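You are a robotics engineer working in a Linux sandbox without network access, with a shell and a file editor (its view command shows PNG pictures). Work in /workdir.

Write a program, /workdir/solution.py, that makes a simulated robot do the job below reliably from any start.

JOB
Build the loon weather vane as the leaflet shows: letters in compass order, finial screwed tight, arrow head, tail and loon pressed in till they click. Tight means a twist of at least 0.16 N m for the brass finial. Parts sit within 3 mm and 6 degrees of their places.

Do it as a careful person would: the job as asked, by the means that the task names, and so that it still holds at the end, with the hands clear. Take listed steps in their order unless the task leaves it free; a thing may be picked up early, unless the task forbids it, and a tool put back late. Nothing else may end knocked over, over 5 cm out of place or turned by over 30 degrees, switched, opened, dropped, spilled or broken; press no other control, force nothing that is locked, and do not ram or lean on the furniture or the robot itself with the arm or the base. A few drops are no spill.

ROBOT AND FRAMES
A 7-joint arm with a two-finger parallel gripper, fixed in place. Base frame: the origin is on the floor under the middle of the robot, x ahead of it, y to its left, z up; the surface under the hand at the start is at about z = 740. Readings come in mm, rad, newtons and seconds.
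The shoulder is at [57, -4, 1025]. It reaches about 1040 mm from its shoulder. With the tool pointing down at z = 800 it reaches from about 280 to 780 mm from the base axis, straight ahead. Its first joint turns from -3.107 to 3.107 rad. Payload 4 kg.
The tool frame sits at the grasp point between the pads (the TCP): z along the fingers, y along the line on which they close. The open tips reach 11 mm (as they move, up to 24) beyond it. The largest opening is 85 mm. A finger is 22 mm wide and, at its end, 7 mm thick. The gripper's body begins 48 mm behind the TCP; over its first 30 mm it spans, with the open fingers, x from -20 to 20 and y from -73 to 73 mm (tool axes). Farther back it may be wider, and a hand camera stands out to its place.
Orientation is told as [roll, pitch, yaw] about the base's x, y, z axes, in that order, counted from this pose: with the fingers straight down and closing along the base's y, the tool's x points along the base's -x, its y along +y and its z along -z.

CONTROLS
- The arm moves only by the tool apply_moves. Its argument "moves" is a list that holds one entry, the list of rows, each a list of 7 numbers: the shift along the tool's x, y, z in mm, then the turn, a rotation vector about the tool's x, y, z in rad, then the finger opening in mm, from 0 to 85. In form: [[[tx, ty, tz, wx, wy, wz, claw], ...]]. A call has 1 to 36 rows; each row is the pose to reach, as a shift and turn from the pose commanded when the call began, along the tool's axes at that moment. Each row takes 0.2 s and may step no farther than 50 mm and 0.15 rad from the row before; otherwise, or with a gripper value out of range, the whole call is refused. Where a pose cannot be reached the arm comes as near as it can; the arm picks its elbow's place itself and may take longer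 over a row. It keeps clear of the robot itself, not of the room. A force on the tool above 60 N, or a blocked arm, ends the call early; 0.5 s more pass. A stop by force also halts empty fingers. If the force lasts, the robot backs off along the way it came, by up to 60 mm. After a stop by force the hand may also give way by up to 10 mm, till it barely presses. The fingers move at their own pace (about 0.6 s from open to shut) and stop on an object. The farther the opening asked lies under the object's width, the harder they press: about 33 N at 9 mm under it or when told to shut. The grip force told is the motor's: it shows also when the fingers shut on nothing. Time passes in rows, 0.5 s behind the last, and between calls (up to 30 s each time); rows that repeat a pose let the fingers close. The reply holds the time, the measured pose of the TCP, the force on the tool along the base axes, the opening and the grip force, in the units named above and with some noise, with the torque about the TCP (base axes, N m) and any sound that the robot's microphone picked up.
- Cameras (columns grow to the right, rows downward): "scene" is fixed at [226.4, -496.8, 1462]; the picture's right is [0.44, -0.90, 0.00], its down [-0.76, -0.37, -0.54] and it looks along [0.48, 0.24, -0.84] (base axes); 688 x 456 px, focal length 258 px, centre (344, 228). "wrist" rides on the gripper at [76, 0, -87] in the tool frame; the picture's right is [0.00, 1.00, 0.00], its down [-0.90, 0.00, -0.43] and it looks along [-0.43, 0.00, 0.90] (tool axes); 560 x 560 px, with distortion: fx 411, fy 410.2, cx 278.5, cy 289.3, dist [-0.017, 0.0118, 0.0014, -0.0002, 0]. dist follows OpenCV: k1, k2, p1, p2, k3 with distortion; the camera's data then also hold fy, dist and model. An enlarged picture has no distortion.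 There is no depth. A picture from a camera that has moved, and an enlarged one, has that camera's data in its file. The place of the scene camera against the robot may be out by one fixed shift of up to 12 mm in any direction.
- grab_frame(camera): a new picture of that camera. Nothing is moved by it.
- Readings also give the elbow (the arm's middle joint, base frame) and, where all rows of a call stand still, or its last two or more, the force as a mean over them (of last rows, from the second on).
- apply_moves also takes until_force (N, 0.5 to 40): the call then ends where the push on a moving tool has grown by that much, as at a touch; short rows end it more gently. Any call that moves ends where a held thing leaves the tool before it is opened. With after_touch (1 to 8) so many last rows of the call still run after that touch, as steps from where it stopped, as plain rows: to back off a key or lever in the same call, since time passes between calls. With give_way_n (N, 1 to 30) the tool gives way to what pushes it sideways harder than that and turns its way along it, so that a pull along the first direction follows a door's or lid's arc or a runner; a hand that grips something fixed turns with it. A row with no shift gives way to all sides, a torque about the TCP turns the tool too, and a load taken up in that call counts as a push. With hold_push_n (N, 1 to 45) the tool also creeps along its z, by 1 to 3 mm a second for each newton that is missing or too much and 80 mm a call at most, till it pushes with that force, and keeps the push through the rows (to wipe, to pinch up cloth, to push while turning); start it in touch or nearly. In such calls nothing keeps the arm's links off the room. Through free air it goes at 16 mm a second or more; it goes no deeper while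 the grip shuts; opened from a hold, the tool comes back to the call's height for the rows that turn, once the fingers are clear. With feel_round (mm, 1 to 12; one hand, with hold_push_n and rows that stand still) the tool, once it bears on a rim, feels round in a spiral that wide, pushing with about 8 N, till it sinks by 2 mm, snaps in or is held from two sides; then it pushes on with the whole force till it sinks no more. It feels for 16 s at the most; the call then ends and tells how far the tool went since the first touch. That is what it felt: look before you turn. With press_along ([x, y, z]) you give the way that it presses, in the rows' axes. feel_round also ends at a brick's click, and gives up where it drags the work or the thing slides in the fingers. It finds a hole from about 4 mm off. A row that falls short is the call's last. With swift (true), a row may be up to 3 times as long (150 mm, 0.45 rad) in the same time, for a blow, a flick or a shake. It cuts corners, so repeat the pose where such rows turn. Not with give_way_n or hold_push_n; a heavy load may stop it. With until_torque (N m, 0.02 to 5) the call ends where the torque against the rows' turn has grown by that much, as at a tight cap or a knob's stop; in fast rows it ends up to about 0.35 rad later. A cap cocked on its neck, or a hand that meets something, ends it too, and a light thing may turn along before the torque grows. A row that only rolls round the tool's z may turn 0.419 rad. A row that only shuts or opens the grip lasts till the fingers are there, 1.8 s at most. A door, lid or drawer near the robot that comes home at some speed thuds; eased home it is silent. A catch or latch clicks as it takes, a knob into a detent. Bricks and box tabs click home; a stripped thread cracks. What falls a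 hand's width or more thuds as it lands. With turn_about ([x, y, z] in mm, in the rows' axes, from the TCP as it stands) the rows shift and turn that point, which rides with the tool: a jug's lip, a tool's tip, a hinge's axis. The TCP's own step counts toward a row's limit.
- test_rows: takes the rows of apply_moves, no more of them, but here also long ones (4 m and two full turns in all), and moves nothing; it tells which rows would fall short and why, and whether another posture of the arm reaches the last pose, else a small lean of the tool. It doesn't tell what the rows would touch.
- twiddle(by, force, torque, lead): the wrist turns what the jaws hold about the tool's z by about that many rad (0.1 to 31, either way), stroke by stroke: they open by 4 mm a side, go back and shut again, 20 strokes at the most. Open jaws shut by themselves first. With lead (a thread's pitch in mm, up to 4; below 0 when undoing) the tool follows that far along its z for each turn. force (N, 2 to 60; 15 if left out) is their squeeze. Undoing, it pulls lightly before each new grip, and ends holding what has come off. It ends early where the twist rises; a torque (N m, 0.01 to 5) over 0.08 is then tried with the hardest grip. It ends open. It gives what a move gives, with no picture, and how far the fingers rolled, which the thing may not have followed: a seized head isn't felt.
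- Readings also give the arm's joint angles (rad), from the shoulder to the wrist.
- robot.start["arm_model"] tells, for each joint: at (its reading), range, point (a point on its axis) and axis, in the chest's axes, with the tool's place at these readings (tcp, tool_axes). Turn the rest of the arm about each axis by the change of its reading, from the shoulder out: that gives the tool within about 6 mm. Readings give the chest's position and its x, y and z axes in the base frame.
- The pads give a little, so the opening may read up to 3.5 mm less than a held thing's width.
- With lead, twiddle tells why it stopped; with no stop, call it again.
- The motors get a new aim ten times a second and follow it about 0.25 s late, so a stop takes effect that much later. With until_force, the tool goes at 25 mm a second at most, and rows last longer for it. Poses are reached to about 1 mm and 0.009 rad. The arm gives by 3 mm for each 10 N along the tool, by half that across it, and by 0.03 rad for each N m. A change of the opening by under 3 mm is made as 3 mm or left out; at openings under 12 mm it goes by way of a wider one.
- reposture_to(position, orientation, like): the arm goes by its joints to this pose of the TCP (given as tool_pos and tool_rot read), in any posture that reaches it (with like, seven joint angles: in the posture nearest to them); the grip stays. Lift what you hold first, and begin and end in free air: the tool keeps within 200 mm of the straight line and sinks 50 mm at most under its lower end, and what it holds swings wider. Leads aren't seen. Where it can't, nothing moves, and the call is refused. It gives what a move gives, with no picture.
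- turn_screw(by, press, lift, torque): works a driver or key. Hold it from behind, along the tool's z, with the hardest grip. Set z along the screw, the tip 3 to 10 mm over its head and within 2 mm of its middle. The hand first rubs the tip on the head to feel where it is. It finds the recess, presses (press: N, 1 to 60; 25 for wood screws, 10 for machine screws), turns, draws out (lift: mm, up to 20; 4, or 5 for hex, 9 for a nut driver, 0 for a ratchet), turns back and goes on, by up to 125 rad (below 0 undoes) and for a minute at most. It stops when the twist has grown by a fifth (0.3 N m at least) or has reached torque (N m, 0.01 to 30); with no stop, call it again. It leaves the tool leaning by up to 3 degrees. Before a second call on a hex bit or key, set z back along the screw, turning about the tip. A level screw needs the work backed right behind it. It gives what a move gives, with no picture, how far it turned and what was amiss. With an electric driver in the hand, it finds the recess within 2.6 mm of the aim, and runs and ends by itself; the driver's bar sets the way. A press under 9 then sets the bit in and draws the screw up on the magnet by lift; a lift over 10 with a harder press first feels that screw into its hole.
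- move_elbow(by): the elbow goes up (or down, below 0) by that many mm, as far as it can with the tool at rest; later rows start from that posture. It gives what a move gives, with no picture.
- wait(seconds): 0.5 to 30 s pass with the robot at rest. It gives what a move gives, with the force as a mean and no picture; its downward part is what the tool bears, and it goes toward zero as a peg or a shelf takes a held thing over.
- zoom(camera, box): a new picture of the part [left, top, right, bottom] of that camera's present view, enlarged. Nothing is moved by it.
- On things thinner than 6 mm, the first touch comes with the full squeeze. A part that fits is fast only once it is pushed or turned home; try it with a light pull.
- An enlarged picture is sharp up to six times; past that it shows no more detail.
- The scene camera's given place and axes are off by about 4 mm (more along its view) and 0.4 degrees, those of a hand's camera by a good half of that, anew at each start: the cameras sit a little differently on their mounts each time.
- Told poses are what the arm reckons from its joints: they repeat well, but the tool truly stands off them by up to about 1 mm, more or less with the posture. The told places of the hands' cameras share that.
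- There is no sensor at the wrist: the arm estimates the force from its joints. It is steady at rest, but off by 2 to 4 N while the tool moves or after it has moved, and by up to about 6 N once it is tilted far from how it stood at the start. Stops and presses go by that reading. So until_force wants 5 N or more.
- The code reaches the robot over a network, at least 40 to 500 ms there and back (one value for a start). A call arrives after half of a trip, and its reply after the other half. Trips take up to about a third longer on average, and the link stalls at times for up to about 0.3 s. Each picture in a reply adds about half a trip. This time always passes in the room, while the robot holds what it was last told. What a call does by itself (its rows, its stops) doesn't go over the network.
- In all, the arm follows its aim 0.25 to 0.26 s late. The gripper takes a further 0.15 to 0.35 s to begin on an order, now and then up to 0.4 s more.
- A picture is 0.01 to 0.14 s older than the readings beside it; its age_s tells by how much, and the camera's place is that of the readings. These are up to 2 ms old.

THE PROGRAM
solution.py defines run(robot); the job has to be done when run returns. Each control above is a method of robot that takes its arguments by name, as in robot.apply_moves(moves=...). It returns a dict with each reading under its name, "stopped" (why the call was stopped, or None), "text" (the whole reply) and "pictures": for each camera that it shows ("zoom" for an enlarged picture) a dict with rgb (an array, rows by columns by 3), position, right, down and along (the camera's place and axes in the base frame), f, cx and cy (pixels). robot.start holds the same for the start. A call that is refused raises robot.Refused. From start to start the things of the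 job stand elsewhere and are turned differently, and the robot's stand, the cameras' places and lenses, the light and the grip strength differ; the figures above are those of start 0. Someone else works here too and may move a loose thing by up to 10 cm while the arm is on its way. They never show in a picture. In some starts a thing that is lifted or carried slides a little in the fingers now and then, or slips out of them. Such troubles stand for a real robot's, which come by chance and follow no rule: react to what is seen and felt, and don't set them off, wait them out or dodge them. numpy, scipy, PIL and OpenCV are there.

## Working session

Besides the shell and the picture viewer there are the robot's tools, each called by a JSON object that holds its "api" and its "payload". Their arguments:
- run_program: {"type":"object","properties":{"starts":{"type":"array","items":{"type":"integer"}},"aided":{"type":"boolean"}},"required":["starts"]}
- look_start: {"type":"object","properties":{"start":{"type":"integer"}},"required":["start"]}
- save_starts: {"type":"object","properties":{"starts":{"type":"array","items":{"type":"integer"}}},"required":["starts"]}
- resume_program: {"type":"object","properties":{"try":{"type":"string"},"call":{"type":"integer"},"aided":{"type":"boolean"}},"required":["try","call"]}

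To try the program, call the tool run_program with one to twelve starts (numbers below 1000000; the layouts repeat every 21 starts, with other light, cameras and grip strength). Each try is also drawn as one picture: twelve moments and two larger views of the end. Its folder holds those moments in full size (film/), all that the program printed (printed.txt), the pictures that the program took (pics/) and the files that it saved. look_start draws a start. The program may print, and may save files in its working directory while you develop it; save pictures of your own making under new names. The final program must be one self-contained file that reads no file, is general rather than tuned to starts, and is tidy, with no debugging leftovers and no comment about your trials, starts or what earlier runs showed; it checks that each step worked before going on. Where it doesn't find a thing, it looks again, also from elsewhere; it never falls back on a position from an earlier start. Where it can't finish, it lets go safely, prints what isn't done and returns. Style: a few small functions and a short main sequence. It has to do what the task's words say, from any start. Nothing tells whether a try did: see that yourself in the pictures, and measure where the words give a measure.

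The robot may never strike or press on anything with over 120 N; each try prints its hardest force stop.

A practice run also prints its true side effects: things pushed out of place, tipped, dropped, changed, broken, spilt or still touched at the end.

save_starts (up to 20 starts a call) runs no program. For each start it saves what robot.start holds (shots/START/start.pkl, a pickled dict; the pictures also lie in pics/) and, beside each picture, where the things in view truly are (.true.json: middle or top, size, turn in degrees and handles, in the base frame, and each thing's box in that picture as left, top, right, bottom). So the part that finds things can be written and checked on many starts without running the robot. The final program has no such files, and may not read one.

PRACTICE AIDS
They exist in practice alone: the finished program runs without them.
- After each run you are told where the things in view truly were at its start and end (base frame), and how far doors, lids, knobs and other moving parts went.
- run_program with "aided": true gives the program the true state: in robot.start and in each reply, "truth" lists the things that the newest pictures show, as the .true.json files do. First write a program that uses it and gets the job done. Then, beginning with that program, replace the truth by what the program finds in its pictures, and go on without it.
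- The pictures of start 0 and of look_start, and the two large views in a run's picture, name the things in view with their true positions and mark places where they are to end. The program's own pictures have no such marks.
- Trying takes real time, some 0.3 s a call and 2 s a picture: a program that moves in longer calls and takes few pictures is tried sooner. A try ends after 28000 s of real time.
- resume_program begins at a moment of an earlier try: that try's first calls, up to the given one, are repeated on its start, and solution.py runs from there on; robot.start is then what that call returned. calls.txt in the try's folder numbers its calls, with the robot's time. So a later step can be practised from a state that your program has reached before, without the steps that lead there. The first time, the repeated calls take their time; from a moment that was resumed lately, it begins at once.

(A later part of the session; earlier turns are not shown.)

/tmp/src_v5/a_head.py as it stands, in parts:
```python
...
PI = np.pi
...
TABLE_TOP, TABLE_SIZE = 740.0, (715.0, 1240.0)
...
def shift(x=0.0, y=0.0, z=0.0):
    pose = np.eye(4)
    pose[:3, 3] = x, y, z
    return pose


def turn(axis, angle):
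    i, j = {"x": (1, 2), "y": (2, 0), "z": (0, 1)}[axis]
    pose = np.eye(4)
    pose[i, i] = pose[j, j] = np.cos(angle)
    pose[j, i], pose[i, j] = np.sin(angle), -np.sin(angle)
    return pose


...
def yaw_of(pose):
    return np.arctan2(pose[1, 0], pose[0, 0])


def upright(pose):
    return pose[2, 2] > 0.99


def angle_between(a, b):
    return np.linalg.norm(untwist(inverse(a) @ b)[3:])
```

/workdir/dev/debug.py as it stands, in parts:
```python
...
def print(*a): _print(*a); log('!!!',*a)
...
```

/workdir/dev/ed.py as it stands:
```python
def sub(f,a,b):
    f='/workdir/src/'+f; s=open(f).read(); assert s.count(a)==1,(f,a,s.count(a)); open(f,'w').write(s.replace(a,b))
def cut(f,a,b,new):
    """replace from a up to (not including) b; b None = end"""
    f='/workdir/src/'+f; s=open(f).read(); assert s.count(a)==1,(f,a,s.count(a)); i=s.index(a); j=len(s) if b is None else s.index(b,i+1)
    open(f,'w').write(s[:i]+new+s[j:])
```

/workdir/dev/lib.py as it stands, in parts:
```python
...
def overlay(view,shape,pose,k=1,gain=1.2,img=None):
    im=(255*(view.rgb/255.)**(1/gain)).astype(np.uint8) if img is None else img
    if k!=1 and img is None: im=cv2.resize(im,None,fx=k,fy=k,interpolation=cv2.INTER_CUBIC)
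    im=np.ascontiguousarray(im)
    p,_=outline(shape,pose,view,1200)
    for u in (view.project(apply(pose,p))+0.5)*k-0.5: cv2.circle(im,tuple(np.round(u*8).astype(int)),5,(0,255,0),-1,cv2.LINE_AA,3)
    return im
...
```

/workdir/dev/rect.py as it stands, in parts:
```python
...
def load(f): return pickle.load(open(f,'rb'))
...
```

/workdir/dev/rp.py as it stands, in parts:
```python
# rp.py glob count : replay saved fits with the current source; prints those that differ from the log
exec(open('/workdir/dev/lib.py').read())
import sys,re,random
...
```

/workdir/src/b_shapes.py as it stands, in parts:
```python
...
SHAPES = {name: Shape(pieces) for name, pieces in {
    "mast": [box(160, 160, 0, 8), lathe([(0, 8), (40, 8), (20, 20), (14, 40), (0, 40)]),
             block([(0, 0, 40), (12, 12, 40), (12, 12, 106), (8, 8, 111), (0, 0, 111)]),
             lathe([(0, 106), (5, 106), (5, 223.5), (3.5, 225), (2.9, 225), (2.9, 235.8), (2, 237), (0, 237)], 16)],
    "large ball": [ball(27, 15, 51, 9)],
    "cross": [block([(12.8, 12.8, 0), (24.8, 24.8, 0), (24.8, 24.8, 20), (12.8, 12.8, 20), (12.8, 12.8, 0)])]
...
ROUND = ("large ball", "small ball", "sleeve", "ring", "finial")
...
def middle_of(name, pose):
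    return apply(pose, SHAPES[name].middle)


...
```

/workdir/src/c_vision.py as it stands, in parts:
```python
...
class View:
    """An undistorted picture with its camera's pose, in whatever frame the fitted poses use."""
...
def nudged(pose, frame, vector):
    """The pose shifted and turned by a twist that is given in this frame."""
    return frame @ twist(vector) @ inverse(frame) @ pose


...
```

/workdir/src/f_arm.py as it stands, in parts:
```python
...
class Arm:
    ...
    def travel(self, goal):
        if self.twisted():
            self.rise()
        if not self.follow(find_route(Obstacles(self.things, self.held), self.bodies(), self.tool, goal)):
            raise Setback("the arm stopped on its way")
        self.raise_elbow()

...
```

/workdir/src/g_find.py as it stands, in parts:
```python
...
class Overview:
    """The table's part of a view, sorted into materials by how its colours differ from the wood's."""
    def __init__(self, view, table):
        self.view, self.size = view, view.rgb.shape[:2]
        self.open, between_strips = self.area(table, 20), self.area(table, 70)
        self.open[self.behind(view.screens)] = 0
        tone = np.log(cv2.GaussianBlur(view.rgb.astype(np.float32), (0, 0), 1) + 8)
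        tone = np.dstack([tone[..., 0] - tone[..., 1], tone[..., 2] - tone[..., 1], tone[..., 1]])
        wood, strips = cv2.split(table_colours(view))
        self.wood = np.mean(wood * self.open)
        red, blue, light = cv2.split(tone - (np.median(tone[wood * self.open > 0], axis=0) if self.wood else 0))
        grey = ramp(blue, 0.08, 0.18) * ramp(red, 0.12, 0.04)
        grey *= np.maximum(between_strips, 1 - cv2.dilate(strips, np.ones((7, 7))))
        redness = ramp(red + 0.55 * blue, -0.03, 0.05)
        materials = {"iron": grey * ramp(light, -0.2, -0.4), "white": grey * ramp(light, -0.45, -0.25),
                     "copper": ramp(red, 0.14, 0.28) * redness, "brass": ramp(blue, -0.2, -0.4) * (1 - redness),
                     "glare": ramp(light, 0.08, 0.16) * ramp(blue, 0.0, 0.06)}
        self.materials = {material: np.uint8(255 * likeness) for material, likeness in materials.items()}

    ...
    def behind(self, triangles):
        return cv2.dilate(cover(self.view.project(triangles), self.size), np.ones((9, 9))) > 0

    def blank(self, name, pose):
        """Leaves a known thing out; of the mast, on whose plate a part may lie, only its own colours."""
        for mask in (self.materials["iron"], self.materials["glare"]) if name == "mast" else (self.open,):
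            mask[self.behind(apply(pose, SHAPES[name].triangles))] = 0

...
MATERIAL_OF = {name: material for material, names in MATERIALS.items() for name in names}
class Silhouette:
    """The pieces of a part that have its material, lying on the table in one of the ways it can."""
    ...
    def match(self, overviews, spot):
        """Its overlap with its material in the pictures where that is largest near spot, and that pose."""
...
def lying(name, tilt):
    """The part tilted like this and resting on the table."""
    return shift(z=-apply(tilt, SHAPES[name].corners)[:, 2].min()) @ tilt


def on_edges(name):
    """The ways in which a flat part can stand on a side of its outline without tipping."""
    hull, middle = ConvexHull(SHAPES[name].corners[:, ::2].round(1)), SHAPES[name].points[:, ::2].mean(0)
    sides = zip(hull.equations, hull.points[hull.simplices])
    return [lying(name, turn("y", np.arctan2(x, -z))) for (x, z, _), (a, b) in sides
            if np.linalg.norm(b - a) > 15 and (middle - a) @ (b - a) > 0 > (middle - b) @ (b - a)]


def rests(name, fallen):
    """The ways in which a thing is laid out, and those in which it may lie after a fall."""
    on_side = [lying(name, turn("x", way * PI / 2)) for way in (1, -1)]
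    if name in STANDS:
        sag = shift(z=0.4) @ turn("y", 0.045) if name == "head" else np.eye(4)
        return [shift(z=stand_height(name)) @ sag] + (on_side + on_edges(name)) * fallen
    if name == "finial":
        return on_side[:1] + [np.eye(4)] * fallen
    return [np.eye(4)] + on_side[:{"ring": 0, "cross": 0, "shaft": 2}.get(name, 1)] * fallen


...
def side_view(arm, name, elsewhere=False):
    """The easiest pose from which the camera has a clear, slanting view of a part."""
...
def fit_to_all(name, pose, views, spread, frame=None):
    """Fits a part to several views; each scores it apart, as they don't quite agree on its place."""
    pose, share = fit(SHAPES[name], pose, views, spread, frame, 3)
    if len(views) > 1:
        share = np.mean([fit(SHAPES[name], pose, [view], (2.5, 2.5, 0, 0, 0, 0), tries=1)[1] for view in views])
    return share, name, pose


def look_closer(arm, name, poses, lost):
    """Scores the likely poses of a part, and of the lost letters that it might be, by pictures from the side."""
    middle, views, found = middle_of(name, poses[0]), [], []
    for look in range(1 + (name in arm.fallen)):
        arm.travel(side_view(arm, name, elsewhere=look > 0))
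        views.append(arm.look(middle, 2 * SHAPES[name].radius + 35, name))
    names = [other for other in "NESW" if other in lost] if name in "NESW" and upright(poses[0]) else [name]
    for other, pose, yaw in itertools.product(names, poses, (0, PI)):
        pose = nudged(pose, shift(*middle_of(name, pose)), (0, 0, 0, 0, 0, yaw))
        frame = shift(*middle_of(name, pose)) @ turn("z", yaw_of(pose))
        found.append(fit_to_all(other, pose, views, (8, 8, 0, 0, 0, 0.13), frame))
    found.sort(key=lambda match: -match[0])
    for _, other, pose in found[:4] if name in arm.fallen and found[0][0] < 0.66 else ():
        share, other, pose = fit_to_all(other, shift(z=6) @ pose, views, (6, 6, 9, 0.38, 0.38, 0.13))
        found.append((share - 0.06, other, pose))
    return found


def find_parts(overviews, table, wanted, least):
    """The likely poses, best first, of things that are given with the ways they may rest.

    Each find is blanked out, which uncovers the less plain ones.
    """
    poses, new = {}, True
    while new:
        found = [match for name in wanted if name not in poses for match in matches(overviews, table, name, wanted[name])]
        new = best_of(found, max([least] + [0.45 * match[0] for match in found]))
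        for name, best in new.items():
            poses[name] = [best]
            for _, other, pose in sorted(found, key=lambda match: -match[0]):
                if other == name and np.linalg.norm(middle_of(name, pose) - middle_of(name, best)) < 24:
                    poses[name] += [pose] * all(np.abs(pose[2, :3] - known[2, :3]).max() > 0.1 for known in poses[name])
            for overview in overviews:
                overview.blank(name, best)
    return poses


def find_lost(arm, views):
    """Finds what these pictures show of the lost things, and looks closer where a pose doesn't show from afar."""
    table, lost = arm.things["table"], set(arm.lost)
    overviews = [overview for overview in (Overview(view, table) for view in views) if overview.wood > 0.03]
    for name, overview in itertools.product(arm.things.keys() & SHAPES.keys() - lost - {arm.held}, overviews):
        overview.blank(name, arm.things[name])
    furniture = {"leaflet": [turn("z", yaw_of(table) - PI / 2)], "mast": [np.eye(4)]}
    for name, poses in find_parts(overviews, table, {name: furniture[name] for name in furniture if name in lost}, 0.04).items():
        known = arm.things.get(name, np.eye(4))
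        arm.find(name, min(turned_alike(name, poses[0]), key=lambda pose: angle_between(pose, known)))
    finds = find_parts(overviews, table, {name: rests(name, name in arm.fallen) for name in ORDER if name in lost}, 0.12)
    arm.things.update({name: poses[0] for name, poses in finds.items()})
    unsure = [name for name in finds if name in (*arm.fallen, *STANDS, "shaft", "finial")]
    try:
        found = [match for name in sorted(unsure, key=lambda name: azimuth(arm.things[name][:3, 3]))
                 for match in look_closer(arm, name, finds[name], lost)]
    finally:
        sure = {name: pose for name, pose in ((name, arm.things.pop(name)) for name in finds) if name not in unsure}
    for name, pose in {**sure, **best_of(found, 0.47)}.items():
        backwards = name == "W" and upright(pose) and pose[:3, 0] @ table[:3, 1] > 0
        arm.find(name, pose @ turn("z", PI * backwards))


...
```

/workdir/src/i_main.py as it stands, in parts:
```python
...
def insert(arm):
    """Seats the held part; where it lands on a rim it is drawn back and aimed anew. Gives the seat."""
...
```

```bash
cd /workdir && export OMP_NUM_THREADS=1 OPENBLAS_NUM_THREADS=1 && cat > /tmp/e.py <<'EOF'
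import sys; sys.path.insert(0,'/workdir/dev')
from ed import *
sub('g_find.py','''        self.open[self.behind(view.screens)] = 0
''','''        self.open[self.behind(view.screens)] = 0
''')
sub('g_find.py','if np.linalg.norm(b - a) > 15 and','if np.linalg.norm(b - a) > 8 and')
sub('g_find.py','''    return [np.eye(4)] + on_side[:{"ring": 0, "cross": 0, "shaft": 2}.get(name, 1)] * fallen
''','''    if "ball" in name:
        on_side[1] = lying(name, turn("x", 1.1))
    return [np.eye(4)] + on_side[:{"ring": 0, "cross": 0, "sleeve": 1}.get(name, 2)] * fallen


def any_tilts(name):
    """The ways in which a fallen part may lean on something or lie on top of it."""
    tips = np.arange(-4, 5) * PI / 8
    spins = [np.linspace(0, 2 * PI, 1 if name in ROUND else max(round(16 * np.cos(tip)), 1), False) for tip in tips]
    tilts = [turn("x", tip + PI / 2 * (name in ROUND)) @ turn("y", spin) for tip, some in zip(tips, spins) for spin in some]
    return [shift(z=lift) @ lying(name, tilt) for tilt in tilts for lift in (0, 10, 24)]
''')
cut('g_find.py','def look_closer(','def find_parts(','''def overviews_of(arm, views):
    """The pictures that show some of the table, sorted into materials and without the things that are known."""
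    overviews = [overview for overview in (Overview(view, arm.things["table"]) for view in views) if overview.wood > 0.03]
    for name, overview in itertools.product(arm.things.keys() & SHAPES.keys() - arm.lost.keys() - {arm.held}, overviews):
        overview.blank(name, arm.things[name])
    return overviews


def tilted_matches(name, middle, views, overviews):
    """Scores the poses near middle, tilted any way, in which the part best covers its material in the overviews."""
    silhouettes = [Silhouette(name, rest) for rest in any_tilts(name)]
    rough = [silhouette.match(overviews, np.r_[middle[:2], TABLE_TOP + silhouette.middle[2]]) for silhouette in silhouettes]
    poses = []
    for _, pose in sorted(rough, key=lambda match: -match[0]):
        poses += [pose] * (len(poses) < 14 and all(angle_between(pose, known) > 0.3 for known in poses))
    return [fit_to_all(name, pose, views, (6, 6, 7, 0.38, 0.38, 0.13)) for pose in poses]


def look_closer(arm, name, poses):
    """Scores the likely poses of a part, and of the lost letters that it might be, by pictures from the side."""
    middle, views, wider, found = middle_of(name, poses[0]), [], [], []
    for look in range(1 + (name in arm.fallen)):
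        arm.travel(side_view(arm, name, elsewhere=look > 0))
        views.append(arm.look(middle, 2 * SHAPES[name].radius + 35, name))
        wider += [arm.look(middle, 2 * SHAPES[name].radius + 150)] if name in arm.fallen else []
    names = [other for other in "NESW" if other in arm.lost] if name in "NESW" and upright(poses[0]) else [name]
    for other, pose, yaw in itertools.product(names, poses, (0, PI)):
        pose = nudged(pose, shift(*middle_of(name, pose)), (0, 0, 0, 0, 0, yaw))
        frame = shift(*middle_of(name, pose)) @ turn("z", yaw_of(pose))
        found.append(fit_to_all(other, pose, views, (8, 8, 0, 0, 0, PI / 2 if "ball" in name else 0.13), frame))
    tilted = []
    for stage in range(2 * (name in arm.fallen)):
        if max(found + tilted, key=lambda match: match[0])[0] < 0.66:
            tilted += tilted_matches(name, middle, views, overviews_of(arm, wider)) if stage else [
                fit_to_all(other, shift(z=6) @ pose, views, (6, 6, 9, 0.38, 0.38, 0.13))
                for _, other, pose in sorted(found, key=lambda match: -match[0])[:3]]
    return found + [(share - 0.06, other, pose) for share, other, pose in tilted]


''')
sub('g_find.py','''    overviews = [overview for overview in (Overview(view, table) for view in views) if overview.wood > 0.03]
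    for name, overview in itertools.product(arm.things.keys() & SHAPES.keys() - lost - {arm.held}, overviews):
        overview.blank(name, arm.things[name])
''','''    overviews = overviews_of(arm, views)
''')
sub('g_find.py','look_closer(arm, name, finds[name], lost)','look_closer(arm, name, finds[name])')
EOF
python3 /tmp/e.py
cat > dev/ak.py <<'EOF'
# ak.py run:fit ... : tilted search on the saved close views
exec(open('/workdir/dev/lib.py').read())
import sys
ims=[]
for a in sys.argv[1:]:
    r,k=a.split(':'); d=pickle.load(open(glob.glob(f'/workdir/runs/{r}/f{int(k):03d}_*.pkl')[0],'rb')); n=d['name']; vs=[]; ws=[]
    for v in d['views']:
        V=View(cv2.imdecode(v[0],1),*v[1:4]); V.screens,V.focus,V.depth=v[4].astype(float),v[5],v[6]; vs.append(V); ws.append(View(V.rgb,*v[1:4]))
    S=pickle.load(open(sorted(glob.glob(f'/workdir/runs/{r}/state_*_stock.pkl'),key=os.path.getmtime)[-1],'rb'))
    class A: things={k:v for k,v in S['things'].items()}; lost={n:0}; held=None
    t=time.process_time(); O=overviews_of(A,ws); t1=time.process_time()
    F=sorted(tilted_matches(n,vs[0].focus,vs,O),key=lambda m:-m[0])
    print(a,len(O),[round(f[0],2) for f in F[:6]],middle_of(n,F[0][2]),round(np.degrees(np.arccos(F[0][2][2,2]))),d['truth']['centre'],d['truth']['tilt'],f'{time.process_time()-t1:.0f}s')
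    ims.append(np.concatenate([cv2.resize(overlay(v,SHAPES[n],F[0][2]),(300,300),interpolation=cv2.INTER_AREA) for v in vs]+[cv2.resize(np.dstack([o.materials[MATERIAL_OF[n]],o.open*80,o.materials['glare']]),(300,300),interpolation=cv2.INTER_AREA) for o in (O+O)[:2]],1))
cv2.imwrite('/tmp/m.png',np.concatenate(ims)[...,::-1])
EOF
grep -E "fit[0-9]+ S q" runs/024_start5/log.txt | grep -v "780.0\] -1[34]" | head -3 | cut -c1-170; grep -n "FOUND {} left \['tail'\]" -B3 runs/031_start0/log.txt | grep fit | cut -c1-60;  grep -n "FOUND {} left \['large" -B3 runs/031_start2/log.txt | grep fit | cut -c1-60; grep -m1 "FOUND {} left \['S" -B3 runs/024_start5/log.txt | grep fit | cut -c1-160; grep -m1 "FOUND {} left \['S" -B3 runs/031_start11/log.txt | grep fit | cut -c1-160
```

```text
  fit073 S q=0.73 d=[-2.25 -0.08  3.33] w=[-0.01  0.24 -0.01] at=[595.76 -19.92 776.9 ] yaw=-135.4 true=[594.0, -21.0, 781.0] -135.0 0
  fit074 S q=0.28 d=[1.29 3.75 0.  ] w=[ 0.   -0.    2.23] at=[610.63  -3.01 757.  ] yaw=135.4 true=[611.0, -3.0, 775.0] 42.0 98
  fit075 S q=0.30 d=[-2.63  1.55 -0.  ] w=[-0.  0.  0.] at=[607.99  -1.45 757.  ] yaw=100.8 true=[611.0, -3.0, 775.0] 42.0 98
997-  fit330 tail q=0.18 d=[-0.33  4.14 -0.  ] w=[ 20.33 -15
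998-  fit331 tail q=0.19 d=[-0.67  2.42  0.  ] w=[ 0. -0.  0
999-  fit332 tail q=0.18 d=[-0.57 -1.44  0.  ] w=[ 0.  0. -0
1034-  fit360 tail q=0.20 d=[-3.8   4.08 -4.36] w=[-15.     
1035-  fit361 tail q=0.22 d=[ 0.43 -0.22 -0.  ] w=[-0.  0.  
1036-  fit362 tail q=0.18 d=[-0.28  0.72  0.  ] w=[-0. -0.  
138-  fit067 large ball q=0.33 d=[ 0.26  0.43 -5.71] w=[-19.
139-  fit068 large ball q=0.37 d=[ 0.42  0.46 -0.  ] w=[ 0. 
140-  fit069 large ball q=0.39 d=[-0.17 -0.43 -0.  ] w=[ 0. 
172-  fit091 large ball q=0.34 d=[-0.3  -0.1  -6.82] w=[ 0.3
173-  fit092 large ball q=0.36 d=[-0.11 -0.09 -0.  ] w=[0. 0
174-  fit093 large ball q=0.33 d=[ 0.32  0.2  -0.  ] w=[0. 0
205-  fit115 large ball q=0.42 d=[-0.04 -0.02 -5.84] w=[-0.8
206-  fit116 large ball q=0.38 d=[-0.3  -0.29 -0.  ] w=[-0. 
207-  fit117 large ball q=0.50 d=[ 0.06  0.05 -0.  ] w=[-0. 
  fit101 S q=0.29 d=[-3.16  0.1   3.39] w=[-14.28  -0.39   5.08] at=[624.23  14.69 766.39] yaw=-85.9 true=[611.0, -3.0, 775.0] 42.0 98
  fit102 S q=0.32 d=[ 0.13  0.03 -0.  ] w=[-0.  0.  0.] at=[624.36  14.72 766.39] yaw=-85.9 true=[611.0, -3.0, 775.0] 42.0 98
  fit103 S q=0.29 d=[-1.04  1.11 -0.  ] w=[-0.  0. -0.] at=[623.19  15.8  766.39] yaw=-85.9 true=[611.0, -3.0, 775.0] 42.0 98
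  fit162 S q=0.27 d=[ 3.46 -0.15 -3.52] w=[ -0.11 -19.81  -0.16] at=[531.49 394.32 772.98] yaw=87.6 true=[530.0, 395.0, 770.0] -92.0 0
  fit163 S q=0.25 d=[ 2.96 -0.03  0.  ] w=[-0. -0.  0.] at=[534.45 394.29 772.98] yaw=87.6 true=[530.0, 395.0, 770.0] -92.0 0
  fit164 S q=0.33 d=[0.93 0.18 0.  ] w=[-0. -0. -0.] at=[532.41 394.5  772.98] yaw=87.6 true=[530.0, 395.0, 770.0] -92.0 0
```

```bash
cd /workdir; ls; wc -l src/*; cat src/a_head.py src/b_shapes.py src/c_vision.py
```

```text
__pycache__
dev
pics
runs
shots
solution.py
src
start0
v
   87 src/a_head.py
  163 src/b_shapes.py
  192 src/c_vision.py
  102 src/d_hand.py
  317 src/e_plan.py
  162 src/f_arm.py
  383 src/g_find.py
  182 src/h_job.py
  296 src/i_main.py
 1884 total
"""Builds the loon weather vane as its leaflet shows.

Lengths are in mm, angles in rad, poses are 4x4 matrices in the robot's base frame.
"""
import functools
import itertools
from dataclasses import dataclass

import cv2
import numpy as np
from scipy import fft
from scipy.spatial import ConvexHull, cKDTree
from scipy.spatial.transform import Rotation

PI = np.pi
UP = np.array([0.0, 0.0, 1.0])
TABLE_TOP, TABLE_SIZE = 740.0, (715.0, 1240.0)


class Setback(Exception):
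    """A step did not go as planned."""


# ---------------------------------------------------------------- poses

def shift(x=0.0, y=0.0, z=0.0):
    pose = np.eye(4)
    pose[:3, 3] = x, y, z
    return pose


def turn(axis, angle):
    i, j = {"x": (1, 2), "y": (2, 0), "z": (0, 1)}[axis]
    pose = np.eye(4)
    pose[i, i] = pose[j, j] = np.cos(angle)
    pose[j, i], pose[i, j] = np.sin(angle), -np.sin(angle)
    return pose


def twist(vector):
    """The pose that has this shift and rotation vector."""
    pose = shift(*vector[:3])
    pose[:3, :3] = Rotation.from_rotvec(vector[3:]).as_matrix()
    return pose


def untwist(pose):
    return np.r_[pose[:3, 3], Rotation.from_matrix(pose[:3, :3]).as_rotvec()]


def inverse(pose):
    back = np.eye(4)
    back[:3, :3] = pose[:3, :3].T
    back[:3, 3] = -back[:3, :3] @ pose[:3, 3]
    return back


def apply(pose, points):
    return np.asarray(points, float) @ pose[:3, :3].T + pose[:3, 3]


def unit(vectors):
    return vectors / (np.linalg.norm(vectors, axis=-1, keepdims=True) + 1e-12)


def grid_on(pose, half_x, half_y, cell):
    """Points in rows along the pose's x and columns along its y."""
    xs, ys = np.meshgrid(*[np.arange(-half, half + cell / 2, cell) for half in (half_x, half_y)], indexing="ij")
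    return apply(pose, np.stack([xs, ys, 0 * xs], -1))


def wrap(angle, period=2 * PI):
    return (angle + period / 2) % period - period / 2


def yaw_of(pose):
    return np.arctan2(pose[1, 0], pose[0, 0])


def upright(pose):
    return pose[2, 2] > 0.99


def angle_between(a, b):
    return np.linalg.norm(untwist(inverse(a) @ b)[3:])


# ---------------------------------------------------------------- shapes
# A piece is a stack of rings, each with the same number of corners.

def lathe(profile, sides=32):
    """A round piece about z from its (radius, z) profile."""
    angles = np.arange(sides) * 2 * PI / sides
    return np.array([[(r * np.cos(a), r * np.sin(a), z) for a in angles] for r, z in profile])


def block(profile, x=0.0):
    """A rectangular piece from its (length, width, z) profile."""
    corners = (1, 1), (-1, 1), (-1, -1), (1, -1)
    return np.array([[(x + i * l / 2, j * w / 2, z) for i, j in corners] for l, w, z in profile])


def box(length, width, low, high, x=0.0):
    return block([(0, 0, low), (length, width, low), (length, width, high), (0, 0, high)], x)


def socket(length, width, wall, floor, high, x=0.0):
    outer = length + 2 * wall, width + 2 * wall
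    return block([(0, 0, 0), (*outer, 0), (*outer, high), (length, width, high), (length, width, floor),
                  (0, 0, floor)], x)


def plate(outline, thickness):
    """A flat piece from its convex (x, z) outline."""
    outline = np.array(outline, float)
    middle = np.tile(outline.mean(0), (len(outline), 1))
    layers = (middle, -1), (outline, -1), (outline, 1), (middle, 1)
    return np.array([np.insert(ring, 1, side * thickness / 2, axis=1) for ring, side in layers])


def stroke(x0, z0, x1, z1, width=6.0):
    a, b = np.array([x0, z0], float), np.array([x1, z1], float)
    across = unit(b - a)[::-1] * [-width / 2, width / 2]
    return plate([a - across, b - across, b + across, a + across], 7.15)


def tab(thickness):
    return block([(0, 0, -14), (9.6, thickness - 2.4, -14), (12, thickness, -12.8), (12, thickness, 0), (0, 0, 0)])


def bored(outside, bore):
    """A round piece with a chamfered bore from its outer profile."""
    high = outside[-1][1]
    return lathe([(bore + 1, 0), *outside, (bore + 1, high), (bore, high - 1), (bore, 1), (bore + 1, 0)])


def ball(radius, collar, high, bore):
    angles = np.linspace(-1, 1, 13) * np.arccos(collar / radius)
    belly = [(radius * np.cos(a), high / 2 + radius * np.sin(a)) for a in angles]
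    return bored([(collar, 0), *belly, (collar, high)], bore)


def letter(*strokes):
    return [tab(8), box(22, 9, 0, 7)] + [stroke(*s) for s in strokes]


class Shape:
    """The triangles, edges and surface points of a set of pieces."""

    def __init__(self, pieces):
        self.pieces = pieces
        triangles, edges = [], []
        for rings in pieces:
            beside = np.roll(rings, -1, axis=1)
            a, b, c, d = rings[:-1], beside[:-1], beside[1:], rings[1:]
            areas = np.cross(c - a, d - b)
            normals = unit(areas) * np.sign(np.sum(areas * (a + b + c + d)))
            triangles += [np.stack(corners, -2).reshape(-1, 3, 3) for corners in ((a, b, c), (a, c, d))]
            edges += [np.stack([a, b, normals, np.roll(normals, 1, 0)], -2).reshape(-1, 4, 3),
                      np.stack([a, d, normals, np.roll(normals, 1, 1)], -2).reshape(-1, 4, 3)]
        triangles, edges = np.concatenate(triangles), np.concatenate(edges)
        sides = triangles[:, 1:] - triangles[:, :1]
        self.triangles = triangles[np.linalg.norm(np.cross(sides[:, 0], sides[:, 1]), axis=1) > 1e-6]
        self.edges = edges[np.linalg.norm(edges[:, 1] - edges[:, 0], axis=1) > 1e-6]
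        self.corners = np.unique(self.triangles.reshape(-1, 3), axis=0)
        self.middle = (self.corners.min(0) + self.corners.max(0)) / 2
        self.radius = np.linalg.norm(self.corners - self.middle, axis=1).max()
        self.points = self._surface()

    def _surface(self):
        spacing, points = max(4.0, self.radius / 20), []
        for triangle in self.triangles:
            count = int(np.linalg.norm(triangle - np.roll(triangle, 1, 0), axis=1).max() / spacing) + 1
            i, j = np.triu_indices(count + 1)
            points.append(np.c_[i, j - i, count - j] @ triangle / count)
        points = np.concatenate(points)
        return points[np.unique(np.round(points / spacing), axis=0, return_index=True)[1]]

    def drop_seams(self):
        """Leaves out the stretches of edges that lie on another piece, as those don't show on a flat part."""
        edges, shares = np.repeat(self.edges[None], 10, axis=0), np.linspace(0, 1, 11)[:, None, None]
        ends = (1 - shares) * self.edges[:, 0] + shares * self.edges[:, 1]
        edges[:, :, 0], edges[:, :, 1] = ends[:-1], ends[1:]
        hulls, middles = [ConvexHull(piece.reshape(-1, 3)).equations for piece in self.pieces], (ends[:-1] + ends[1:]) / 2
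        self.edges = edges[sum((middles @ hull[:, :3].T + hull[:, 3]).max(-1) < 0.2 for hull in hulls) == 1]


CROSS_REACH = 98.0
ORNAMENT_PLACES = {"tail": -135.0, "loon": 75.0, "head": 135.0}
CROSS_ARM = [box(76, 9.25, 4.25, 16, x=50.3), socket(12.8, 8.8, 3.5, 3, 20, x=CROSS_REACH)]
SHAPES = {name: Shape(pieces) for name, pieces in {
    "mast": [box(160, 160, 0, 8), lathe([(0, 8), (40, 8), (20, 20), (14, 40), (0, 40)]),
             block([(0, 0, 40), (12, 12, 40), (12, 12, 106), (8, 8, 111), (0, 0, 111)]),
             lathe([(0, 106), (5, 106), (5, 223.5), (3.5, 225), (2.9, 225), (2.9, 235.8), (2, 237), (0, 237)], 16)],
    "large ball": [ball(27, 15, 51, 9)],
    "cross": [block([(12.8, 12.8, 0), (24.8, 24.8, 0), (24.8, 24.8, 20), (12.8, 12.8, 20), (12.8, 12.8, 0)])]
    + [apply(turn("z", k * PI / 2), piece) for k in range(4) for piece in CROSS_ARM],
    "N": letter((-14, 7, -14, 47), (14, 7, 14, 47), (-14, 45, 14, 9)),
    "E": letter((-14, 7, -14, 47), (-17, 10, 17, 10), (-17, 27, 11, 27), (-17, 44, 17, 44)),
    "S": letter((-17, 10, 14, 10), (14, 9, 14, 28), (-14, 27, 14, 27), (-14, 26, -14, 45), (-14, 44, 17, 44)),
    "W": letter((-20, 47, -10.5, 7), (-10.5, 7, 0, 37), (0, 37, 10.5, 7), (10.5, 7, 20, 47)),
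    "small ball": [ball(19, 12, 35, 5.5)],
    "sleeve": [bored([(9.6, 0), (10, 0.4), (10, 40.6), (9.6, 41)], 5.5)],
    "shaft": [bored([(12, 0), (12, 28)], 5.5), box(114, 8, 5, 15, x=-68.5), box(54, 8, 5, 15, x=38.5),
              box(41, 8, 5, 15, x=105)] + [socket(12.6, 6.6, 3.5, 3, 20, x) for x in ORNAMENT_PLACES.values()],
    "ring": [bored([(10.6, 0), (11, 0.4), (11, 8.6), (10.6, 9)], 5.5)],
    "finial": [lathe([(0, 13), (3, 13), (3, 0.8), (3.8, 0), (8.5, 0), (9, 0.5), (9, 12), (9.5, 12), (13.7, 15.5),
                      (13.7, 27), (5.5, 34), (1, 46), (0, 46)], 24)],
    "tail": [tab(6), box(18, 10, 0, 8), box(5, 7.5, 1, 8.25, x=-11.5),
             plate([(-12, -10), (-12, 5.75), (-28.5, 15), (-66, 15), (-53, -10)], 7.4),
             plate([(-12, -10), (-12, -25.75), (-28.5, -35), (-66, -35), (-53, -10)], 7.4)],
    "loon": [tab(6), box(18, 10, 0, 8),
             plate([(-46, 13), (-36, 8), (22, 8), (28, 14), (24, 22), (4, 28), (-18, 27), (-36, 20)], 12),
             plate([(13, 22), (26, 20), (24, 38), (13, 38)], 10),
             plate([(11, 38), (26, 36), (33, 41), (28, 49), (19, 51), (12, 47)], 11),
             plate([(30, 38), (48, 42), (30, 45)], 5)],
    "head": [tab(6), box(18, 9.8, 0, 8), box(3, 7.5, 1, 9, x=10.5), plate([(11.5, -30), (54.5, -8), (11.5, 14)], 7.6)],
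    "leaflet": [apply(shift(0, -95, 1) @ turn("x", -0.47), box(420, 2, 0, 297)), box(420, 193, 0, 2)],
    "letter stand": [box(70, 44, -24, -14), box(24, 20, -14, 0)],
    "ornament stand": [box(100, 44, -46, -36), box(21, 15, -36, 0)],
}.items()}
STACK = {"large ball": 40, "cross": 91, "small ball": 111, "sleeve": 146, "shaft": 187, "ring": 215, "finial": 225}
MAST_TOP, TAB_LENGTH, SOCKET_TOP = 237.0, 14.0, 20.0
ORDER = ("large ball", "cross", *"WSEN", "small ball", "sleeve", "shaft", "ring", "finial", "head", "tail", "loon")
STANDS = {**dict.fromkeys("NESW", "letter stand"), **dict.fromkeys(ORNAMENT_PLACES, "ornament stand")}
HOSTS = {**dict.fromkeys(STACK, "mast"), **dict.fromkeys("NESW", "cross"), **dict.fromkeys(ORNAMENT_PLACES, "shaft")}
ROUND = ("large ball", "small ball", "sleeve", "ring", "finial")
TURNS = {"mast": 4, "cross": 4, **dict.fromkeys(ROUND, 24)}
for flat_part in STANDS:
    SHAPES[flat_part].drop_seams()


def middle_of(name, pose):
    return apply(pose, SHAPES[name].middle)


def stand_height(name):
    return -SHAPES[STANDS[name]].corners[:, 2].min()


def in_stand(name, pose):
    return name in STANDS and upright(pose) and abs(pose[2, 3] - TABLE_TOP - stand_height(name)) < 7


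def turned_alike(name, pose):
    """The poses in which the part looks the same."""
    count = TURNS.get(name, 1)
    return [pose @ turn("z", 2 * PI * k / count) for k in range(count)]


# ---------------------------------------------------------------- fitting shapes to pictures

class View:
    """An undistorted picture with its camera's pose, in whatever frame the fitted poses use."""

    def __init__(self, rgb, camera, focal, centre):
        self.rgb, self.camera, self.focal, self.centre = rgb, camera, focal, np.array(centre)
        self.eye = camera[:3, 3]
        self.screens, self.focus, self.depth = np.empty((0, 3, 3)), self.eye, np.inf

    def tone(self):
        return cv2.GaussianBlur(np.log(self.rgb.astype(np.float32) + 20), (0, 0), 1.0)

    def project(self, points):
        local = (points - self.eye) @ self.camera[:3, :3]
        return self.centre + self.focal * local[..., :2] / np.maximum(local[..., 2:], 1.0)

    def scale(self, points):
        """Pixels per mm at these points."""
        return self.focal / np.maximum((points - self.eye) @ self.camera[:3, 2], 1.0)

    def shows(self, points, border=2):
        pixels = self.project(points)
        return np.all((pixels > border) & (pixels < np.array(self.rgb.shape[1::-1]) - 1 - border), axis=-1)

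    def on_level(self, pixels, z):
        rays = np.concatenate([(pixels - self.centre) / self.focal, np.ones_like(pixels[..., :1])], -1)
        rays = rays @ self.camera[:3, :3].T
        return self.eye + rays * (z - self.eye[2]) / rays[..., 2:]


def sample(image, pixels):
    pixels = pixels.astype(np.float32)
    return cv2.remap(image, pixels[..., 0], pixels[..., 1], cv2.INTER_LINEAR, borderMode=cv2.BORDER_REPLICATE)


def hidden(view, points, triangles):
    """Which points lie behind one of the triangles."""
    pixels, spots = view.project(triangles), view.project(points)
    corners = triangles[np.all((pixels.max(1) > spots.min(0)) & (pixels.min(1) < spots.max(0)), axis=1)] - view.eye
    corners = corners[np.abs(np.linalg.det(corners)) > 1e-3]
    rays = points - view.eye
    rays = rays - 0.6 * unit(rays)
    weights = (np.linalg.inv(corners.transpose(0, 2, 1)).reshape(-1, 3) @ rays.T).reshape(-1, 3, len(points))
    return ((weights.min(1) > 1e-7) & (weights.sum(1) > 1)).any(0)


def outline(shape, pose, view, count=500):
    """Points on the shape's outlines and sharp edges that the view shows, and their directions, in its frame."""
    a, b, left, right = shape.edges.transpose(1, 0, 2)
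    eye = apply(inverse(pose), view.eye)
    front = np.sum(left * (eye - a), 1) > 0, np.sum(right * (eye - a), 1) > 0
    keep = (front[0] != front[1]) | (front[0] & (np.sum(left * right, 1) < 0.8))
    a, b = a[keep], b[keep]
    lengths = np.linalg.norm(unit(b - eye) - unit(a - eye), axis=1)
    ends = np.cumsum(lengths)
    along = (np.arange(6 * count) + 0.5) * ends[-1] / (6 * count)
    index = np.searchsorted(ends, along)
    points = b[index] - (b - a)[index] * ((ends[index] - along) / lengths[index])[:, None]
    placed = apply(pose, points)
    shown = np.flatnonzero(view.shows(placed, 6) & (np.linalg.norm(placed - view.focus, axis=1) < view.depth))
    shown = shown[::len(shown) // count + 1]
    if len(shown):
        screens = np.concatenate([apply(pose, shape.triangles), view.screens])
        shown = shown[~hidden(view, placed[shown], screens)]
    return points[shown], unit(b - a)[index[shown]]


def across_edges(view, pose, points, directions):
    """The pixels of edge points and the picture's directions across the edges."""
    pixels = view.project(apply(pose, points))
    along = unit(view.project(apply(pose, points + 0.1 * directions)) - pixels)
    return pixels, along[:, ::-1] * [1, -1]


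def contrast(view, pixels, normals, reach):
    """The change of colour across each edge, for each whole pixel from -reach to reach."""
    steps = np.arange(-reach - 1, reach + 2)[None, :, None] * normals[:, None]
    sideways = (normals[:, ::-1] * [1, -1])[:, None]
    tone = sum(sample(view.tone, pixels[:, None] + steps + k * sideways) for k in (-1.5, 0, 1.5)) / 3
    return np.linalg.norm(tone[:, 2:] - tone[:, :-2], axis=-1)


def nearest_edges(view, pixels, normals, reach):
    """How far off the nearest clear edge lies for each point, in pixels, and how clear it is."""
    size = int(np.ceil(reach)) + 1
    change = contrast(view, pixels, normals, size)
    before, here, after = change[:, :-2], change[:, 1:-1], change[:, 2:]
    offsets = np.arange(1 - size, size) + (after - before) / (2 * np.maximum(2 * here - before - after, 1e-6))
    peaks = (here >= before) & (here > after)
    clarity = np.where(peaks, here / (here + 0.12) * np.exp(-(np.clip(offsets, -99, 99) / reach) ** 2), 0)
    best = np.arange(len(pixels)), clarity.argmax(1)
    return np.where(peaks, offsets, 0)[best], np.where(peaks & (here > 0.035), here / (here + 0.12), 0)[best]


class Tracing:
    """A shape's edges just where one picture shows them; those that run across the picture count most."""

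    def __init__(self, shape, pose, view):
        points, directions = outline(shape, pose, view)
        pixels, normals = across_edges(view, pose, points, directions)
        scales, camera = view.scale(apply(pose, points)), inverse(pose) @ view.camera
        offsets, clarity = nearest_edges(view, pixels, normals, 0.7 * scales.mean())
        points = points + (normals * (offsets / scales)[:, None]) @ camera[:3, :2].T
        lengths = 0.1 * directions * (0.25 + np.abs(normals[:, 1:])) * (clarity[:, None] > 0.3)
        sights = unit(camera[:3, 3] - points)
        self.edges = np.stack([points - lengths, points + lengths, sights, -sights], 1)
        self.triangles, self.middle, self.radius = np.empty((0, 3, 3)), shape.middle, shape.radius


def nudged(pose, frame, vector):
    """The pose shifted and turned by a twist that is given in this frame."""
    return frame @ twist(vector) @ inverse(frame) @ pose


def edge_motion(view, points, normals, frame):
    """How each edge moves across itself in the picture for the six parts of a twist in the frame."""
    axes = frame[:3, :3].T
    steps = [*axes, *(np.cross(axis, points - frame[:3, 3]) for axis in axes)]
    pixels = view.project(points)
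    return np.stack([np.sum((view.project(points + 1e-4 * step) - pixels) * normals, 1) for step in steps], 1) / 1e-4


def rough_fit(shape, pose, views, spread, frame):
    """The few poses within +-spread at which most edges find an edge in the pictures, each with its votes."""
    edges = [(view, *outline(shape, pose, view, 300)) for view in views]
    edges = [(view, *across_edges(view, pose, points, directions), apply(pose, points))
             for view, points, directions in edges if len(points) > 4]
    if not edges:
        return [(0.0, pose)]
    lever = np.linalg.norm(np.concatenate([points for *_, points in edges]) - frame[:3, 3], axis=1).max()
    levers, grain = np.array([1, 1, 1, lever, lever, lever]), 0.35
    while np.prod(2 * np.round(spread * levers / grain) + 1) > 12000:
        grain *= 1.1
    counts = np.round(spread * levers / grain)
    grid = np.array(list(itertools.product(*[np.arange(-n, n + 1) * grain / l for n, l in zip(counts, levers)])))
    votes = []
    for view, pixels, normals, points in edges:
        moves = edge_motion(view, points, normals, frame).astype(np.float32) @ grid.T.astype(np.float32)
        reach = int(np.abs(moves).max()) + 2
        change = contrast(view, pixels, normals, reach)
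        width = 2 * int(0.5 * grain * view.scale(frame[:3, 3])) + 3
        clarity = cv2.dilate(change ** 2 / (change ** 2 + 0.01), np.ones((1, width)))
        votes.append(np.take_along_axis(clarity, (moves + reach + 0.5).astype(int), 1))
    votes = np.concatenate(votes).mean(0) * (1 - 0.02 * np.sum((grid / np.maximum(spread, 1e-9)) ** 2, 1))
    peaks = []
    while len(peaks) < 5 and votes.max() > 0:
        best = grid[votes.argmax()]
        peaks.append((votes.max(), nudged(pose, frame, best)))
        votes[np.abs((grid - best) * levers).max(1) < max(1.5 * grain, 1.0)] = 0
    return peaks or [(0.0, pose)]


def fine_fit(shape, pose, views, spread, frame):
    """Draws the shape onto the pictures' edges; gives the pose and how well its edges are borne out, 0 to 1."""
    stiffness = np.diag(1 / np.maximum(spread, 1e-6) ** 2)
    total, found = np.zeros(6), [np.zeros(1)]
    for reach in (1.2, 0.8, 0.5, 0.35):
        edges = [(view, *outline(shape, pose, view)) for view in views]
        for _ in range(2):
            normal, pull, found = stiffness.copy(), -stiffness @ total, [np.zeros(1)]
            for view, points, directions in edges:
                if len(points) < 5:
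                    continue
                scale = view.scale(apply(pose, points.mean(0)))
                width = max(reach * scale, 1.5)
                pixels, normals = across_edges(view, pose, points, directions)
                offsets, clarity = nearest_edges(view, pixels, normals, width)
                motion = edge_motion(view, apply(pose, points), normals, frame)
                weights = clarity / (1 + (2 * offsets / width) ** 2) ** 2 / scale ** 2 * 300 / max(len(points), 100)
                normal += motion.T @ (motion * weights[:, None])
                pull += motion.T @ (weights * offsets)
                found.append(np.minimum(clarity / 0.6, 1) * np.exp(-(offsets / width) ** 2))
            step = np.linalg.solve(normal, pull)
            pose, total = nudged(pose, frame, step), total + step
    return pose, np.concatenate(found).mean()


def fit(shape, pose, views, spread, frame=None, tries=5):
    """Searches within +-spread, the limits of a twist in the frame; gives the best pose and its fine score."""
    frame = shift(*apply(pose, shape.middle)) if frame is None else frame
    spread, step = np.array(spread, float), 0.26 if shape.radius < 100 else 0.13
    near = np.r_[spread[:3], np.minimum(spread[3:], step / 2)]
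    search = near * (near * [1, 1, 1, *[min(shape.radius, 60)] * 3] > 1)
    counts = np.ceil(np.round((spread - near)[3:] / step, 3))
    peaks = [(votes * (1 - 0.1 * min(np.linalg.norm(start), 0.7)), peak)
             for start in itertools.product(*[np.arange(-count, count + 1) * step for count in counts])
             for votes, peak in rough_fit(shape, nudged(pose, frame, (0, 0, 0, *start)), views, search, frame)]
    peaks.sort(key=lambda peak: -peak[0])
    fits = [fine_fit(shape, peak, views, near, frame) for votes, peak in peaks[:tries] if votes >= 0.8 * peaks[0][0]]
    return max(fits, key=lambda result: result[1])
```

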